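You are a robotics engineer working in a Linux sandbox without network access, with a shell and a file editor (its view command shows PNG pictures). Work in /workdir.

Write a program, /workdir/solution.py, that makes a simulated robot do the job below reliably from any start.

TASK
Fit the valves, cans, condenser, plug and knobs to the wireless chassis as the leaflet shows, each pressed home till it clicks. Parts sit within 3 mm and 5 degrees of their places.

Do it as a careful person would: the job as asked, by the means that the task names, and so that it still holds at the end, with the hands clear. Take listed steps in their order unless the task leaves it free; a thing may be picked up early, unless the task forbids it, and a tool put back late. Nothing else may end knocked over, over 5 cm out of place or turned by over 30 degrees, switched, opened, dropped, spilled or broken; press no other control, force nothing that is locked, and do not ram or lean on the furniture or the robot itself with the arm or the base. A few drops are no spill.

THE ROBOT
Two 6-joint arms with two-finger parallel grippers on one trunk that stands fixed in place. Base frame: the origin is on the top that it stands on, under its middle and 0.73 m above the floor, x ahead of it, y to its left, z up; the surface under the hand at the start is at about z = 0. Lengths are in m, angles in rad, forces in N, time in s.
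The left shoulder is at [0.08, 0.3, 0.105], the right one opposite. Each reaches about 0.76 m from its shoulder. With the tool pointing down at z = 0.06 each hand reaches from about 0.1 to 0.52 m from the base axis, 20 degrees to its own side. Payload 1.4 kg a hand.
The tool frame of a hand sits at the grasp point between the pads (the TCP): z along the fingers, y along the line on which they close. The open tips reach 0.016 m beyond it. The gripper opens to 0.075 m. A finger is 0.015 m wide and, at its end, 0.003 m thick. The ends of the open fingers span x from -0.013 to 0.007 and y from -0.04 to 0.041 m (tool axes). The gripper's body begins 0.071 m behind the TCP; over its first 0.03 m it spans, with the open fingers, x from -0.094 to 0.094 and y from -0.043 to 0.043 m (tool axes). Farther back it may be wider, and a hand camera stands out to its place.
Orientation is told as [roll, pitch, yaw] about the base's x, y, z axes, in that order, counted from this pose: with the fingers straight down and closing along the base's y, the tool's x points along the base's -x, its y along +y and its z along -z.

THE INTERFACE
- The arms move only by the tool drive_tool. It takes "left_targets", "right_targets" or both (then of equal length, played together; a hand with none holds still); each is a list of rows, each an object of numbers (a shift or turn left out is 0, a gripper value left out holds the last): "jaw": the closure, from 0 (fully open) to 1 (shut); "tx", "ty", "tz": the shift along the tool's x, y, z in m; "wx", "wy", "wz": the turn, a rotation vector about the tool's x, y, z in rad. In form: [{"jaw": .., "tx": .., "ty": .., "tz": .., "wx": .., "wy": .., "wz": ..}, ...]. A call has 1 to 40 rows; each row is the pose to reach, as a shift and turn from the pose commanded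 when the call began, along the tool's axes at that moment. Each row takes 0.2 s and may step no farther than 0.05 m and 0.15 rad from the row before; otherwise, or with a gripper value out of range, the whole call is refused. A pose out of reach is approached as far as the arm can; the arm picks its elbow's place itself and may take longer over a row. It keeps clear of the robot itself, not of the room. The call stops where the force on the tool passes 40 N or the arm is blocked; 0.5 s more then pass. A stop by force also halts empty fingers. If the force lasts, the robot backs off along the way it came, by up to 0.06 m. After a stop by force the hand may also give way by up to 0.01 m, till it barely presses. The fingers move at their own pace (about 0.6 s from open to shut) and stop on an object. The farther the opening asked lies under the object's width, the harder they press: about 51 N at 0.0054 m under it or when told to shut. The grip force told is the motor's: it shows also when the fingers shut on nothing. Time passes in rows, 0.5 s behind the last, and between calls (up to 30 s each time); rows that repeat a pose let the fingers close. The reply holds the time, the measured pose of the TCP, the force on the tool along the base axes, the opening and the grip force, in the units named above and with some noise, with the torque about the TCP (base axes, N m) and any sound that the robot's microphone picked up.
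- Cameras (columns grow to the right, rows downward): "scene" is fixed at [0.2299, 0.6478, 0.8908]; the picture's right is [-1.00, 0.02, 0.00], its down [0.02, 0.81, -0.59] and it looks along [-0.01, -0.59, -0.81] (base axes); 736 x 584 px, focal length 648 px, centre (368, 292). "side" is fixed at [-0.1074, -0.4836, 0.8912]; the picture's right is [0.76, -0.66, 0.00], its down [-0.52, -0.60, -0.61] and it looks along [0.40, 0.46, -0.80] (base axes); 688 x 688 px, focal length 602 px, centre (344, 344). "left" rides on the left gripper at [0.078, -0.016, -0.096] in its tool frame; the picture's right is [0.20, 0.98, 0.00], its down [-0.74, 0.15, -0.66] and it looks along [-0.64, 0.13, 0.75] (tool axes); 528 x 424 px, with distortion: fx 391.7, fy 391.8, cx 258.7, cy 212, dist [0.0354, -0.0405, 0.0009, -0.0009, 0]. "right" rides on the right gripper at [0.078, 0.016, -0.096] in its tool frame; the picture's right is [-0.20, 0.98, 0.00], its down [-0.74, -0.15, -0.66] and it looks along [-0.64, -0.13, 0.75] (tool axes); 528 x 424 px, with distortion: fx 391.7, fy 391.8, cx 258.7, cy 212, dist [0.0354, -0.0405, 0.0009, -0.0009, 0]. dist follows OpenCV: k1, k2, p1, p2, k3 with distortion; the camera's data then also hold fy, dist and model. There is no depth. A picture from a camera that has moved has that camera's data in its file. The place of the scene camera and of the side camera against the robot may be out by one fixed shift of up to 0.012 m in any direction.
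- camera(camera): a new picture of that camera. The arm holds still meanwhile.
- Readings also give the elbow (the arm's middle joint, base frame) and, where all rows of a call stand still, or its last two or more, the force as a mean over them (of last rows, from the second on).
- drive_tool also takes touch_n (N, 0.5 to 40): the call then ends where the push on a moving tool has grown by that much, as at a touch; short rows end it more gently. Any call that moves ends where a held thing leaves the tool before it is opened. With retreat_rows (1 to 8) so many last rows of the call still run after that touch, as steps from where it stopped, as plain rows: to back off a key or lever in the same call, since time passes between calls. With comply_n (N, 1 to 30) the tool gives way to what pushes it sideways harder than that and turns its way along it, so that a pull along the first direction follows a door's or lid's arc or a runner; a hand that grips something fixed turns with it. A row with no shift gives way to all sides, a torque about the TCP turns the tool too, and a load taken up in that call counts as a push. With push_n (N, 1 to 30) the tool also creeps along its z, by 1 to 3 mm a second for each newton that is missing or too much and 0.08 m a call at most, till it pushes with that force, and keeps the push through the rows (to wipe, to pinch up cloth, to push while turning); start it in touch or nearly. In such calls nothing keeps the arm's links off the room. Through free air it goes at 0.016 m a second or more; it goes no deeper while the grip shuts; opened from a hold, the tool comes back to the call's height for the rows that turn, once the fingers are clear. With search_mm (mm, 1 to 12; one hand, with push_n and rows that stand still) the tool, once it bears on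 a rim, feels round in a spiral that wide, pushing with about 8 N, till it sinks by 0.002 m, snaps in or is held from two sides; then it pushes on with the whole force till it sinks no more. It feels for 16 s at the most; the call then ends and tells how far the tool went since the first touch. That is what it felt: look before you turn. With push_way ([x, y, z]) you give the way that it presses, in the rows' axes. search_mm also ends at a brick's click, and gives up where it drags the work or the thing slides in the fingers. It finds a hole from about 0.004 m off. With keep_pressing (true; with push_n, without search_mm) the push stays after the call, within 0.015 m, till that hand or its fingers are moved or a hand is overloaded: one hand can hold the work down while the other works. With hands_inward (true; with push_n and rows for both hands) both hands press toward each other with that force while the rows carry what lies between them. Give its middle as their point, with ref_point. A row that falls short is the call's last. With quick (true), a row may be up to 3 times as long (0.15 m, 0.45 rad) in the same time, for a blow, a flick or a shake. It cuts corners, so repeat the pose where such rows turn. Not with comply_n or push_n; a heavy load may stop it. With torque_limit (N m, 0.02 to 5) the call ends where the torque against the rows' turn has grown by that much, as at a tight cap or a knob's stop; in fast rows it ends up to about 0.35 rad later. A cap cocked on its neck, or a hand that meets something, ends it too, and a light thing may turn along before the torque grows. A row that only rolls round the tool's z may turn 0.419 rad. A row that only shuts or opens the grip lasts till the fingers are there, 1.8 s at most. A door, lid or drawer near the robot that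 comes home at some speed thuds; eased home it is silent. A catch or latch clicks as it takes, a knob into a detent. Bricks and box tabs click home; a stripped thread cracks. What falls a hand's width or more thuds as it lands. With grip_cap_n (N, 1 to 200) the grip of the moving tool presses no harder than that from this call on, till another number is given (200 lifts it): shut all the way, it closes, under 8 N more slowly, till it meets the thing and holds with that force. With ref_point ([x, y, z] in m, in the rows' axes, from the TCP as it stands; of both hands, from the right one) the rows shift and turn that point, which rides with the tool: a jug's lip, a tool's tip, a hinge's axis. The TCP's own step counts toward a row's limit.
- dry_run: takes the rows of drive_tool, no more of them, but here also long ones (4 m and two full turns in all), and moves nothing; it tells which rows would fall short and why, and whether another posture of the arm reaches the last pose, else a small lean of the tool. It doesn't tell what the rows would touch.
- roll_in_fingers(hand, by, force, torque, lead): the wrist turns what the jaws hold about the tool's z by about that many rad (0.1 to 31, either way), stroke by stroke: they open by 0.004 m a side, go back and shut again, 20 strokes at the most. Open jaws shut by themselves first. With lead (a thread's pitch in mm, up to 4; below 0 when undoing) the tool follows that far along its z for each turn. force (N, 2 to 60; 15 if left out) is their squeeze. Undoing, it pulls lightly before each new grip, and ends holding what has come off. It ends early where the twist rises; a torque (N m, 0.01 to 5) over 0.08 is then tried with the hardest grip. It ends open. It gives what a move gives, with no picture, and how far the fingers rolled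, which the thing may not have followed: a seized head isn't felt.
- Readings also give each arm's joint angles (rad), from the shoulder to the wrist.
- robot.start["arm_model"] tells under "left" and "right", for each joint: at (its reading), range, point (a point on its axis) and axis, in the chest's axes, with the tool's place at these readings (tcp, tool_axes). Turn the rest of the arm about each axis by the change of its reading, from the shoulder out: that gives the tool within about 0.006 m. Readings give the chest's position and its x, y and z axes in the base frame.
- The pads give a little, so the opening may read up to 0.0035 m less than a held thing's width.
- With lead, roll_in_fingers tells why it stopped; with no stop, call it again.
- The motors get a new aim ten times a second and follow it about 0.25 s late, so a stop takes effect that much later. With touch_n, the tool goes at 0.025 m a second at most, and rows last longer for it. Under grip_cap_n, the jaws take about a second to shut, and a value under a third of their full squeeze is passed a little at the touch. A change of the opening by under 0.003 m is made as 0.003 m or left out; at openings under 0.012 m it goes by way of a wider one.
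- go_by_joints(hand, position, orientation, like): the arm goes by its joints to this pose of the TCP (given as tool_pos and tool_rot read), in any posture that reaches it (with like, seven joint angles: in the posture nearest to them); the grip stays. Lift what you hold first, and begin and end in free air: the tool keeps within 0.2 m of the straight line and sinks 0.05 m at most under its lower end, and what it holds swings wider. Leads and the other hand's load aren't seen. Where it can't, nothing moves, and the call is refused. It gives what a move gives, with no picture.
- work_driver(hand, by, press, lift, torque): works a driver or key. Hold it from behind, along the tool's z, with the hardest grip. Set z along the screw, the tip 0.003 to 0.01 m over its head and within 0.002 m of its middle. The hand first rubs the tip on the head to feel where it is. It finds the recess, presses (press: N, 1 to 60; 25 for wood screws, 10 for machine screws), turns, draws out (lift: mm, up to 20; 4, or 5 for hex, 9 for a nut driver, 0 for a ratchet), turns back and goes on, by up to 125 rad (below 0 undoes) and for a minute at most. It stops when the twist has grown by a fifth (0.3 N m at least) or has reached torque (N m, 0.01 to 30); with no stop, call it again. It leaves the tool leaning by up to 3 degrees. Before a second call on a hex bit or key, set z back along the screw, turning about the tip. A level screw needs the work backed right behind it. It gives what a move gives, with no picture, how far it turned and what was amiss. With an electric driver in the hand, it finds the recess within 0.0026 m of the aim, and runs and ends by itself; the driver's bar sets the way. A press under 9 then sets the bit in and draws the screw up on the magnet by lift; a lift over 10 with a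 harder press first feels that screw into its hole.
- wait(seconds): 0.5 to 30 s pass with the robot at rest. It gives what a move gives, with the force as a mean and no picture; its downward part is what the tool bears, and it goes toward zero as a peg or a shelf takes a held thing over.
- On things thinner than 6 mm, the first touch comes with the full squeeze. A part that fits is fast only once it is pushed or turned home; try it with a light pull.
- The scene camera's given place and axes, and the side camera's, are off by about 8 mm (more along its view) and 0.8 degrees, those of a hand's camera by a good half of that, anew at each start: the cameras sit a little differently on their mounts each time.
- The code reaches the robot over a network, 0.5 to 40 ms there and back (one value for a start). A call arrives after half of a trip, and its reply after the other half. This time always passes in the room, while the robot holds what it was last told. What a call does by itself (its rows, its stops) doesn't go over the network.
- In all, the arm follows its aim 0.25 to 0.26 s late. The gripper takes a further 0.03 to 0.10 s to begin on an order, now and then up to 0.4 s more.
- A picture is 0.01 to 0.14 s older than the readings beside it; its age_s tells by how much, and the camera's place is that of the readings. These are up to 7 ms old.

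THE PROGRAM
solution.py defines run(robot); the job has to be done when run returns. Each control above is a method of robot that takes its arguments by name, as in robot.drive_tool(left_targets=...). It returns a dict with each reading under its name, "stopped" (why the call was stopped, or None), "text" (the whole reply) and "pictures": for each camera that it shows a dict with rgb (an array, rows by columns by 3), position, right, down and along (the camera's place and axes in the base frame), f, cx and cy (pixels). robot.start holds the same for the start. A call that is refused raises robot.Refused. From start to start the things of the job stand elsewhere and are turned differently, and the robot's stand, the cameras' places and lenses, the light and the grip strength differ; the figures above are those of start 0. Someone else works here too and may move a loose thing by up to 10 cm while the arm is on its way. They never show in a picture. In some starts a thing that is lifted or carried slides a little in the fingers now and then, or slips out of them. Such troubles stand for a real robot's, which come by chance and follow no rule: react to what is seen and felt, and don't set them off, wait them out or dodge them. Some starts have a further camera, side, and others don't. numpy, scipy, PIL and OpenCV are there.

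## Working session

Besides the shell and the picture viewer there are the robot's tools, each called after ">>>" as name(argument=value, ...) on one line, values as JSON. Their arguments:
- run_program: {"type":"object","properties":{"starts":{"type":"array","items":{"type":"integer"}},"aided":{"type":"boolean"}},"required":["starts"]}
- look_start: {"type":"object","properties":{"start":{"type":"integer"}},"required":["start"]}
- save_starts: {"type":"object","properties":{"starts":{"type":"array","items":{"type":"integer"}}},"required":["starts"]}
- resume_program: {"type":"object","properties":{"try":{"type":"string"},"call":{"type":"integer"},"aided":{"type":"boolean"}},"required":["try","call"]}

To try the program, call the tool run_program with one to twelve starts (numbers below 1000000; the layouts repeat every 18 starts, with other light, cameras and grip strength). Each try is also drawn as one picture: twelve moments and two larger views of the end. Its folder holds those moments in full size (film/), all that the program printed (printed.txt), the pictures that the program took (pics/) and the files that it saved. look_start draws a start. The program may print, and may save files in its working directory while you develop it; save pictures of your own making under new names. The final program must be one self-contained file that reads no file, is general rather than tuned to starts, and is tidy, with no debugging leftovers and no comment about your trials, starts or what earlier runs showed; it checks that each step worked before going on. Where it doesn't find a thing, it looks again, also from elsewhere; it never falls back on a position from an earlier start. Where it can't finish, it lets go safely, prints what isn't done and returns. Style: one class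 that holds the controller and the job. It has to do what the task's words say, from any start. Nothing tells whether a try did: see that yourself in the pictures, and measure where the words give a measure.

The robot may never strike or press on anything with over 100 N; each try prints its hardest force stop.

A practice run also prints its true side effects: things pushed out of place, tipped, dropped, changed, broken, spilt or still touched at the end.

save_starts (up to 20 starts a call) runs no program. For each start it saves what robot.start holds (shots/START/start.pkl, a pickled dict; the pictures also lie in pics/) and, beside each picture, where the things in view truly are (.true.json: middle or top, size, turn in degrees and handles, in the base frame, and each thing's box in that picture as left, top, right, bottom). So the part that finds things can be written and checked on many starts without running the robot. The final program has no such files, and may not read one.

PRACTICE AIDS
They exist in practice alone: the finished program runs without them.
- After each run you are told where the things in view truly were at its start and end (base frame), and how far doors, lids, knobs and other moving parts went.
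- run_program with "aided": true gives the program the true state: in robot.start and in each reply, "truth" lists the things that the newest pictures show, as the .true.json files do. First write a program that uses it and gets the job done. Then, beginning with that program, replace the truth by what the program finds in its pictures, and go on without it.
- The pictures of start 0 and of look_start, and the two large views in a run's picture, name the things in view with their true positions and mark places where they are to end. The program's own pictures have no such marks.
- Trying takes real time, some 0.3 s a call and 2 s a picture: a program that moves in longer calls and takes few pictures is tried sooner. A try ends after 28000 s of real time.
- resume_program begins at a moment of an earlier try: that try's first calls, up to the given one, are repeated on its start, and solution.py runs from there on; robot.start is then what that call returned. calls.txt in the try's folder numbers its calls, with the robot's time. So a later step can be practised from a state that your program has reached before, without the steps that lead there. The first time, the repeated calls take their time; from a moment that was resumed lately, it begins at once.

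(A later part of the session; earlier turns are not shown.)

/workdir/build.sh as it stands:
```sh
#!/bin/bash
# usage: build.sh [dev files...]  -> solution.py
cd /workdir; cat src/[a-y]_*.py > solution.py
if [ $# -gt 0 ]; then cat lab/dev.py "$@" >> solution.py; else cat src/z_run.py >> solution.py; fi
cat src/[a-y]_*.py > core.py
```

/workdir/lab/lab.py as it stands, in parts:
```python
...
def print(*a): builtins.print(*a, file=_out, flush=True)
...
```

```bash
cd /workdir; sed -n 1,330p solution.py
```

```text
"""Fits the cans, condenser, valves, plug and knobs to the wireless chassis, in the leaflet's order.

The chassis is a known shape, so each hand camera is calibrated on it, together with its arm. Parts
are found by colour and outline in several views. A lying part is passed from one hand to the other
to bring it upright. It is lined up with its place by eye, and pressed till it clicks.
"""
import functools
import itertools
import re
from types import SimpleNamespace as Record

import cv2
import numpy as np
from scipy import ndimage
from scipy.optimize import least_squares
from scipy.sparse.csgraph import dijkstra
from scipy.spatial import ConvexHull
from scipy.spatial.distance import cdist
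from scipy.spatial.transform import Rotation

MM = 0.001
SIDES = {"left": 1, "right": -1}
OTHER = {"left": "right", "right": "left"}
CORNERS = np.array(list(itertools.product((-1, 1), repeat=3)))


# ---- Poses are 4 x 4 matrices; these helpers take whole arrays of them ----

def shift(x=0.0, y=0.0, z=0.0):
    offset = np.stack(np.broadcast_arrays(x, y, z), -1)
    pose = np.tile(np.eye(4), offset.shape[:-1] + (1, 1))
    pose[..., :3, 3] = offset
    return pose


def turn(axis, angle):
    i, j = {"x": (1, 2), "y": (2, 0), "z": (0, 1)}[axis]
    pose = np.tile(np.eye(4), np.shape(angle) + (1, 1))
    pose[..., i, i] = pose[..., j, j] = np.cos(angle)
    pose[..., j, i] = np.sin(angle)
    pose[..., i, j] = -np.sin(angle)
    return pose


def inverse(pose):
    result = np.zeros_like(pose)
    result[..., :3, :3] = np.swapaxes(pose[..., :3, :3], -1, -2)
    result[..., :3, 3:] = -result[..., :3, :3] @ pose[..., :3, 3:]
    result[..., 3, 3] = 1
    return result


def place(pose, points):
    return points @ np.swapaxes(pose[..., :3, :3], -1, -2) + pose[..., None, :3, 3]


def from_vector(vector):
    """The pose given by a shift and a rotation vector."""
    pose = shift(*np.moveaxis(vector[..., :3], -1, 0))
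    pose[..., :3, :3] = Rotation.from_rotvec(vector[..., 3:]).as_matrix()
    return pose


def to_vector(pose):
    return np.concatenate([pose[..., :3, 3], Rotation.from_matrix(pose[..., :3, :3]).as_rotvec()], -1)


def along(axis):
    """A turn that takes z to this axis by the shortest way."""
    heading = np.arctan2(axis[..., 1], axis[..., 0])
    return turn("z", heading) @ turn("y", np.arccos(np.clip(axis[..., 2], -1, 1))) @ turn("z", -heading)


def origin_of(pose):
    return shift(*np.moveaxis(pose[..., :3, 3], -1, 0))


def on_table(pose):
    return shift(*pose[:2, 3]) @ turn("z", np.arctan2(pose[1, 0], pose[0, 0]))


def camera_pose(picture):
    pose = shift(*picture["position"])
    pose[:3, :3] = Rotation.from_matrix(np.c_[picture["right"], picture["down"], picture["along"]]).as_matrix()
    return pose


def tool_reading(reply, hand):
    pose = shift(*reply[hand + "_tool_pos"])
    pose[:3, :3] = Rotation.from_euler("xyz", reply[hand + "_tool_rot"]).as_matrix()
    return pose @ turn("y", np.pi)


def grid(*axes):
    return [values.ravel() for values in np.meshgrid(*axes, indexing="ij")]


def norm(vectors):
    return np.linalg.norm(vectors, axis=-1)


def unit(vectors):
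    return vectors / (norm(vectors)[..., None] + 1e-12)


def circle_of(count):
    return np.arange(count) * 2 * np.pi / count


# ---- The arms. Joints: swing, shoulder, elbow, wrist pitch, wrist yaw, roll ----

DOWN, UP = turn("y", np.pi), np.array([0, 0, 1.0])
UPPER_ARM, FOREARM, FOREARM_BEND, WRIST_LINK = 0.264, 0.25224, 0.24017, 0.0741
SHOULDER = np.array([0.02, 0.105])
WRIST_TO_TCP = shift(0.044, 0, 0.1662)
JOINT_LOW = np.array([-2.4, -1.53, 0.035, -1.536, -1.536, -2.059])
JOINT_HIGH = np.array([2.4, 2.059, 3.054, 1.536, 1.536, 2.059])
FRICTION = np.array([7, 5.7, 6.5, 11.5, 11, 10]) * 1e-3  # rad by which a joint stops short
LOAD_FRICTION = np.array([0, 2.15, 2, 5, 6, 0]) * 1e-3   # and more for each N m that it bears
SCATTER = np.array([1.6, 2.1, 2.6, 3, 1.8, 1.8]) * 1e-3  # rad by which that varies
PLAY = np.array([3, 0.3, 0.5, 1, 1.3, 1.4]) * 1e-3       # rad by which a link trails its motor
STIFFNESS = np.array([80, 80, 80, 10, 10, 10.0])         # N m / rad
LEAD_LIMITS = np.array([0.165] * 3 + [0.195] * 3)        # rad by which an aim may lead before the arm counts as blocked
JOINT_REACH = np.array([0.42, 0.42, 0.4, 0.26, 0.19, 0.13])  # m that the gripper goes for a rad, at most
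ERROR_SPREAD = np.array([16, 12, 12, 45, 30, 40, 4, 4, 5, 6, 5, 5, 4, 4, 4, 8, 15, 6]) * 1e-3
JOINT_SETS = np.array(list(itertools.product((0, 1), repeat=6)))
SIGHTING_POINT = shift(z=0.12)
BERTH, FAR = 0.02, 0.035                                 # the gap kept in free air; gaps are told up to FAR


def arm_base(hand):
    return shift(0.06, 0.3 * SIDES[hand], 0)


def rest_posture(hand):
    return np.array([0.45 * SIDES[hand], -0.3, 1.35, 1.3, 0, 0])


def arm_frames(joints):
    """Frames of the upper arm, forearm, wrist link and tool, counted from the arm's base."""
    swing, shoulder, elbow, pitch, yaw, roll = np.moveaxis(joints, -1, 0)
    upper = turn("z", swing) @ shift(SHOULDER[0], 0, SHOULDER[1]) @ turn("y", shoulder)
    fore = upper @ shift(z=UPPER_ARM) @ turn("y", elbow - FOREARM_BEND)
    wrist = fore @ shift(z=FOREARM) @ turn("y", pitch + FOREARM_BEND) @ shift(z=WRIST_LINK)
    return upper, fore, wrist, wrist @ turn("x", -yaw) @ turn("z", roll) @ WRIST_TO_TCP


def probed(joints):
    """These joints, and then with each one turned a hundredth of a mrad farther."""
    return joints[..., None, :] + 1e-5 * np.eye(7, 6, -1)


def loads_on(joints):
    """The torque that each joint bears from the arm's weight."""
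    _, fore, wrist, tool = arm_frames(probed(joints))
    energy = (9.8 * fore + 6.9 * wrist + 9.8 * tool @ shift(-0.03, 0, -0.11))[..., 2, 3]
    return (energy[..., 1:] - energy[..., :1]) / 1e-5


def solve_joints(tool):
    """Joints for a tool pose counted from the arm's base, and their distance from any limit."""
    wrist = tool @ inverse(WRIST_TO_TCP)
    swing = np.arctan2(wrist[..., 1, 3], wrist[..., 0, 3])
    wrist = turn("z", -swing) @ wrist
    yaw = np.arcsin(np.clip(wrist[..., 1, 2], -1, 1))
    lean = np.pi + np.arctan2(-wrist[..., 0, 2], -wrist[..., 2, 2])
    rolled = turn("x", yaw) @ turn("y", -lean) @ wrist
    out = wrist[..., 0, 3] - WRIST_LINK * np.sin(lean) - SHOULDER[0]
    up = wrist[..., 2, 3] - WRIST_LINK * np.cos(lean) - SHOULDER[1]
    stretch = (out ** 2 + up ** 2 - UPPER_ARM ** 2 - FOREARM ** 2) / (2 * UPPER_ARM * FOREARM)
    bend = np.arccos(np.clip(stretch, -1, 1))
    shoulder = np.arctan2(out, up) - np.arctan2(FOREARM * np.sin(bend), UPPER_ARM + FOREARM * np.cos(bend))
    elbow = bend + FOREARM_BEND
    joints = np.stack([swing, shoulder, elbow, lean - shoulder - elbow, yaw,
                       np.arctan2(rolled[..., 1, 0], rolled[..., 0, 0])], -1)
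    margin = np.minimum(joints - JOINT_LOW, JOINT_HIGH - joints).min(-1)
    return joints, np.minimum(margin, (bend - 0.35) / 2)


# ---- Shapes: convex pieces, each of one colour, and edges drawn on them. Sizes are given in mm ----

# Logarithms of a tone's red and blue against its green and of its lightness, then how far its
# strength, hue and lightness stray.
COLOURS = {
    "table": (-0.055, -0.05, -0.55, 0.012, 0.012, 0.2), "wood": (0.116, -0.168, -0.47, 0.032, 0.013, 0.2),
    "deck": (0, -0.015, -0.45, 0.025, 0.013, 0.28), "paper": (0.01, -0.015, -0.2, 0.025, 0.013, 0.2),
    "steel": (0.01, -0.01, -0.4, 0.05, 0.014, 0.28), "glass": (0, -0.003, -0.43, 0.027, 0.013, 0.15),
    "grey": (0, 0.023, -0.5, 0.022, 0.013, 0.17), "black": (0.04, -0.015, -0.92, 0.05, 0.028, 0.2),
    "cream": (0.031, -0.09, -0.2, 0.032, 0.015, 0.16), "gold": (0.113, -0.45, -0.55, 0.085, 0.028, 0.2),
    "copper": (0.19, -0.214, -0.64, 0.065, 0.022, 0.19), "brown": (0.2, -0.11, -0.88, 0.085, 0.03, 0.25),
    "red": (0.47, -0.042, -0.6, 0.09, 0.035, 0.2), "green": (-0.33, -0.2, -0.62, 0.11, 0.035, 0.2),
    "blue": (-0.2, 0.25, -0.56, 0.08, 0.03, 0.2), "other": (0.1, -0.1, -0.6, 0.25, 0.2, 0.4),
}


def turned(profile, at=(0, 0), sides=32):
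    """The corners of a piece of revolution, from its (radius, height) pairs."""
    angle = circle_of(sides)
    return MM * np.vstack([np.c_[at[0] + radius * np.cos(angle), at[1] + radius * np.sin(angle),
                                 np.full(sides, height)] for radius, height in profile])


def block(xs, ys, zs):
    return MM * np.array(list(itertools.product(xs, ys, zs)), float)


def bevelled(halves, bevel, height):
    """The corners of a block with bevelled edges, its middle at that height."""
    return MM * (np.vstack([CORNERS * (halves - bevel * (1 - axis)) for axis in np.eye(3)]) + height * UP)


def ring_edge(radius, height, at=(0, 0), count=40):
    """Points on an edge, each with the edge's direction."""
    angle = circle_of(count)
    return np.c_[turned([(radius, height)], at, count), -np.sin(angle), np.cos(angle), np.zeros(count)]


def flat_edge(xs, ys, height, spacing):
    edges, corners = [], np.array([(xs[i], ys[j], height) for i, j in ((0, 0), (1, 0), (1, 1), (0, 1))], float)
    for start, end in zip(corners, np.roll(corners, -1, 0)):
        count = max(2, round(norm(end - start) / spacing))
        share = (np.arange(count)[:, None] + 0.8) / (count + 0.6)
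        edges.append(np.c_[MM * (start + share * (end - start)), np.tile(unit(end - start), (count, 1))])
    return np.vstack(edges)


def piece(colour, corners, fillet=0, outlined=True):
    """Its faces tell what it hides; its box or cylinder, with rounded edges, tells what it touches."""
    low, high = corners.min(0), corners.max(0)
    faces = ConvexHull(corners[::2] if len(corners) >= 64 else corners).equations
    faces = faces[np.unique(np.round(faces * [20, 20, 20, 1000]), axis=0, return_index=True)[1]]
    return Record(colour=list(COLOURS).index(colour), corners=corners, faces=faces, outlined=outlined,
                  round=len(corners) > 8 and np.ptp((high - low)[:2]) < MM,
                  centre=(low + high) / 2, half=(high - low) / 2, fillet=fillet * MM)


def make_shape(pieces, edges=(), **facts):
    corners = np.vstack([each.corners for each in pieces])
    low, high = corners.min(0), corners.max(0)
    facts.setdefault("round", False)
    return Record(pieces=pieces, edges=np.vstack(edges) if len(edges) else np.zeros((0, 6)),
                  bounds=Record(centre=(low + high) / 2, half=(high - low) / 2, round=False, fillet=0), **facts)


def with_part(shape, part_shape, pose):
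    """A shape with a part fixed on it."""
    added = [piece(list(COLOURS)[each.colour], place(pose, each.corners), each.fillet / MM, outlined=False)
             for each in part_shape.pieces]
    return make_shape(shape.pieces + added, [shape.edges])


def gap_to(solid, points):
    """How far points lie outside a piece's box or cylinder."""
    offset = np.abs(points - solid.centre)
    if solid.round:
        beyond = np.stack([np.hypot(offset[..., 0], offset[..., 1]), offset[..., 2]], -1) - solid.half[1:]
    else:
        beyond = offset - solid.half
    beyond += solid.fillet
    return norm(np.maximum(beyond, 0)) + np.minimum(beyond.max(-1), 0) - solid.fillet


def valve_shape(radius, length, base, bulb):
    dome = [(radius * np.cos(angle), length - radius * (1 - np.sin(angle))) for angle in np.radians([0, 40, 72, 89])]
    return make_shape([piece(base, turned([(11.2, 0), (12.9, 1.7), (12.9, 20)])),
                       piece(bulb, turned([(12, 20), (radius, 32.2)] + dome), fillet=0.8 * radius)],
                      length=length * MM, round=True, sides=[[(12.9, 0), (12.9, 20), (12.9, 22), (radius, 32.2)] + dome])


def knob_shape(radius, cap, colour):
    side = [(radius, 0), (radius, 16.6), (radius - 3, 19.8)]
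    return make_shape([piece(colour, turned(side), fillet=2), piece("gold", turned([(cap, 17), (cap, 20.3)]), outlined=False)],
                      [ring_edge(cap, 20.1, count=24), ring_edge(3.9, 0, count=20), *(ring_edge(*each) for each in side)],
                      length=20 * MM, round=True, sides=[side])


def chassis_shape():
    pieces = [piece("deck", block((-150, 150), (-95, 95), (35, 40)), outlined=False),
              piece("black", block((-150, 150), (-95, 95), (0, 36)), outlined=False),
              piece("black", block((75.3, 139.7), (46.6, 81.4), (40, 80))),
              piece("copper", block((91.5, 123.5), (39, 89), (48, 72))),
              piece("copper", block((98.2, 131.8), (-72.8, -55.2), (40, 50.7))),
              piece("steel", turned([(18.7, 40), (18.7, 50.7)], (25, 63)))]
    edges = [flat_edge((-149.4, 149.4), (-94.6, 94.6), 40, 4.5), ring_edge(15.3, 50.7, (25, 63)),
             flat_edge((92.2, 122.8), (57.7, 70.3), 80, 2.5),
             ring_edge(1.9, 50.7, (107.5, -64), 8), ring_edge(1.9, 50.7, (122.5, -64), 8)]
    for x in (-120, -60, 0, 60, 120):
        pieces.append(piece("brown", turned([(17.5, 40), (17.5, 50.9)], (x, 0))))
        edges += [ring_edge(13.1, 50.9, (x, 0)), flat_edge((x - 15, x + 15), (-26, -20), 40, 2.5)]
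    for x in (-115, -45):
        pieces += [piece("copper", turned([(15.9, 40), (15.9, 44.4)], (x, 63))),
                   piece("copper", turned([(6.5, 44.4), (6.5, 75.4)], (x, 63), 16))]
        pieces += [piece("copper", turned([(7, z - 2.5), (9, z), (7, z + 2.5)], (x, 63), 16)) for z in (56.6, 70.6)]
    for x in (-110, -35, 40):
        pieces += [piece("gold", turned([(6.9, 40), (6.9, 45.8)], (x, -64), 16)),
                   piece("steel", turned([(2.9, 45.8), (2.9, 58.5)], (x, -64), 12))]
    return make_shape(pieces, edges)


def board_shape(half_width, fittings, edges=()):
    board = piece("wood", block((-half_width, half_width), (-110, 110), (0, 10)), outlined=False)
    return make_shape([board] + fittings, [flat_edge((-half_width, half_width), (-110, 110), 10, 4.5), *edges])


HOLDERS = [(-42, -75), (42, -75), (0, 0), (-42, 75), (42, 75)]
FIXTURES = {
    "chassis": chassis_shape(),
    "valve board": board_shape(80, [piece("wood", turned([(18, 10), (18, 19)], at)) for at in HOLDERS],
                               [ring_edge(14, 19, at) for at in HOLDERS]),
    "knob board": board_shape(95, [piece("copper", block((43.2, 76.8), (-8.8, 8.8), (10, 20.7)))]),
    "leaflet": make_shape([piece("paper", block((-211, 211), (0, 303), (-4, 0)), outlined=False),
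                           piece("paper", np.vstack([block((-211, 211), (0, 303), [-4]), block((-211, 211), [100], [-175])]),
                                 outlined=False)], [flat_edge((-211, 211), (3, 303), 0, 6)]),
}
LEAFLET_SLOPE = np.radians(60)
LEAFLET_FOOT = make_shape([piece("paper", block((-211, 211), (5, 40), (-4, 0)))])
ARM_FOOT = make_shape([piece("black", block((-36, 36), (-100, 100), (0, 45)), fillet=10),
                       piece("black", turned([(47, 0), (47, 138)]), fillet=10)])
CAMERA_POLE = make_shape([piece("black", turned([(52, 0), (52, 92)])), piece("black", turned([(24, 92), (24, 900)]))])

# sides: the (half width, height) pairs that the fingers meet, closing along the part's y and, if that differs, its x.
SHAPES = {
    "can": make_shape([piece("steel", turned([(19, 0), (19, 50), (17, 52)]))],
                      [ring_edge(16.2, 0), ring_edge(19, 50, count=80), ring_edge(17, 52, count=80), ring_edge(3.9, 52, count=20)],
                      length=52 * MM, round=True, sides=[[(19, 0), (19, 50), (17, 52)]]),
    "condenser": make_shape([piece("steel", turned([(14, 0), (15, 1), (15, 13.8)])),
                             piece("blue", turned([(15.1, 13.8), (15.1, 55.7)])),
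                             piece("steel", turned([(15, 55.7), (15, 58.3), (13.6, 60)]))],
                            [ring_edge(15, 58.3, count=64), ring_edge(13.6, 60, count=64)],
                            length=60 * MM, round=True, sides=[[(15, 0), (15, 58.3), (13.6, 60)]]),
```

```bash
cd /workdir; grep -n "trial\|guess" solution.py | cut -c1-200; python3 - <<'E'
import ast,builtins,re
src=open('/workdir/solution.py').read()
tree=ast.parse(src)
# unused top-level names / methods
names=[]
for n in tree.body:
    if isinstance(n,(ast.FunctionDef,ast.ClassDef)): names.append(n.name)
    if isinstance(n,ast.ClassDef):
        names+= [m.name for m in n.body if isinstance(m,ast.FunctionDef)]
    if isinstance(n,ast.Assign):
        for t in n.targets:
            names+=[x.id for x in ast.walk(t) if isinstance(x,ast.Name)]
    if isinstance(n,(ast.Import,ast.ImportFrom)):
        names+=[(a.asname or a.name) for a in n.names]
print([n for n in names if len(re.findall(r'\b'+re.escape(n)+r'\b',src))<2])
print([n.name for n in tree.body if isinstance(n,ast.ClassDef)])
print(max(len(l) for l in src.splitlines()))
attrs=set(re.findall(r'self\.(\w+)',src))
print([a for a in attrs if len(re.findall(r'\b'+a+r'\b',src))<2])
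E
```

```text
732:    def rate(trials):
733:        index = np.int32((place(np.float32(trials), np.float32(points)) - np.float32(FIRST_CELL - 1.5 * CELL)) / CELL)
738:    def distinct(trials, ratings, most):
740:        spots, kept, free = place(trials[order], marks), [], np.ones(len(order), bool)
744:        return trials[order[kept]]
750:        trials = origin_of(poses @ middle) @ steps @ inverse(origin_of(poses @ middle)) @ poses
751:        ratings = rate(trials)
752:        poses = trials[ratings.argmax(0), np.arange(len(poses))]
1285:        guess = Record(shape=fixture.shape, pose=slide_onto(view, fixture, reach) if reach else fixture.pose)
1286:        found = fit([view], guess, view.camera @ SIGHTING_POINT, np.repeat((0.01, 0.04) if reach else (0.004, 0.015), 3),
1334:            guess = Record(shape=shape, pose=pose)
1336:                guess.pose = slide_onto(views[0], guess, 30)
1338:            found = fit(views, guess, origin_of(pose), (0.01, 0.01, loose / 3, loose, loose, 0.05), (8, 6, 4, 3, 2, 1.5),
1385:        def best_of(guesses, most):
1386:            rough = [self.fit_part(views, shape, guess, known, (6, 4, 2.5), (0.005, 0.25), 4) for guess in guesses]
1402:        trials = [self.fit_part(views, found.shape, found.pose @ middle @ step @ inverse(middle), others, (4, 2.5, 1.7, 1.3))
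1404:        best = max([found, *trials], key=lambda each: each.rating + margin * (each is found))
1576:        trials = [(np.zeros(6), narrow, 0)] + [(step, wide, 0.02) for step in steps] + [(jump, wide, 0.06) for jump in jumps]
1577:        for step, blurs, margin in trials:
1579:                guess = Record(shape=part.shape, pose=pivot @ from_vector(step) @ inverse(pivot) @ pose)
1580:                found = fit([view], guess, pivot, spread, blurs, (0.0002, 0.001), others, ray / depth)
1932:        guess = goal @ shift(z=height) @ along((inverse(goal) @ part.pose)[:3, 2])
1934:        return inverse(goal) @ self.see_part(view, part, guess, guess, spread, GUESSED)
['__init__']
['Trouble', 'Assembler']
134
[]
```

```bash
cd /workdir; grep -n "\bcandidates\b" solution.py | cut -c1-160; sed -i 's/\btrials\b/candidates/g' src/*.py; ./build.sh; python3 -c "import ast;ast.parse(open('solution.py').read())"; awk 'length>134' solution.py | wc -l; grep -n "class Trouble" -A4 solution.py; grep -n "Trouble" solution.py | cut -c1-170; sed -n 2035,2113p solution.py
```

```text
0
885:class Trouble(Exception):
886-    """A step didn't go as planned; the job looks round and tries again."""
887-
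888-
889-class Assembler:
885:class Trouble(Exception):
1052:                raise Trouble(reason)
1054:                raise Trouble(f"the {arm.part.name} slipped out")
1115:        raise Trouble(f"no free way for the {hand} arm")
1207:            raise Trouble("a straight move leaves the arm's reach")
1467:            raise Trouble("the chassis wasn't found")
1540:        raise Trouble(f"the {part.name} wasn't found")
1557:                raise Trouble("the chassis isn't where it was")
1587:            raise Trouble(f"the {part.name} isn't where it was")
1782:                raise Trouble("the can is the other way round")
1790:            raise Trouble(f"the fingers didn't get round the {part.name}")
1793:            raise Trouble(f"the grip on the {part.name} is wrong")
1814:            raise Trouble("the can is the other way round")
1819:            raise Trouble(f"there is no way to grip the {part.name}")
1856:            raise Trouble(f"there is no room to put the {part.name} down")
1960:        except Trouble:
2001:            except Trouble:
2009:        raise Trouble(f"the {part.name} didn't click")
2085:        except (Trouble, ValueError, self.robot.Refused) as trouble:
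2086:            print(f"Trouble: {trouble}.")
        return work is not None

    def work_on(self, step):
        """One try at a step of the leaflet."""
        part = min((part for part in self.parts if part.name == step.name),
                   key=lambda part: (not part.hand, part.pose is None, len(part.tried)))
        if self.chassis_doubted:
            self.find_chassis_again(OTHER[part.hand or "right"])
        part.setbacks = part.setbacks + 1 if part.hand else 0
        for other in self.parts:
            if other.hand and (other is not part or part.setbacks > 2):
                self.set_aside(other)
        if not part.hand:
            part.visits += 1
            if part.visits % DOUBT == 0:
                part.pose = None
            if part.pose is not None:
                self.inspect(part)
            for other in [part, *self.parts]:
                if other.pose is None and (other is part or other.last_seen is not None):
                    self.seek(other)
                    return
            plan = self.plan(part, step)
            if plan.cost > ASIDE_COST and self.clear_way(part):
                return
            self.pick(part, plan)
        for _ in range(4):
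            plan = self.plan(part, step)
            if plan.put is not None:
                self.put_in(part, step, plan.put)
                return
            if not plan.passing:
                break
            self.pass_on(part, plan.passing)
        self.set_aside(part)

    def recover(self):
        """Notes what has been dropped, and draws both hands out into free air."""
        self.note(self.robot.wait(seconds=1))
        for hand, arm in sorted(self.arms.items(), key=lambda each: bool(each[1].part)):
            self.reset_aim(hand)
            if arm.part and arm.opening < 0.004:
                self.lose(arm.part)
            if not arm.part and self.reply[hand + "_finger_force"] > 5:
                self.set_jaws(hand, arm.opening + 0.01)
            self.back_out(hand)

    def attempt(self, work, *arguments):
        try:
            work(*arguments)
        except (Trouble, ValueError, self.robot.Refused) as trouble:
            print(f"Trouble: {trouble}.")
            if work != self.recover:
                self.attempt(self.recover)

    def wake(self):
        for hand in SIDES:
            self.reset_aim(hand)
            self.slide(hand, shift(-0.03, 0, 0.06) @ self.tool(hand) @ turn("y", -0.25), 0.02)

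    def do_job(self):
        self.attempt(self.wake)
        for _ in range(3):
            if self.clutter is None:
                self.attempt(self.survey_table)
        for step in 2 * STEPS if self.clutter is not None else ():
            for _ in range(ATTEMPTS):
                if any(step is other for other in self.undone) and self.reply["time_s"] < PATIENCE:
                    self.attempt(self.work_on, step)
        for part in 3 * self.parts:
            if part.hand:
                self.attempt(self.set_aside, part)
        for hand in SIDES:
            self.attempt(self.park, hand)
        print("Not fitted: " + ", ".join(step.name for step in self.undone) if self.undone else "All parts are fitted.")


def run(robot):
    Assembler(robot).do_job()
```

```bash
cd /workdir; cp -r src tmp/src_v11; cp solution.py tmp/solution_v11.py; md5sum solution.py
```

```text
1aac4bcbeea8a8f3e70e32ca8539d8e8  solution.py
```

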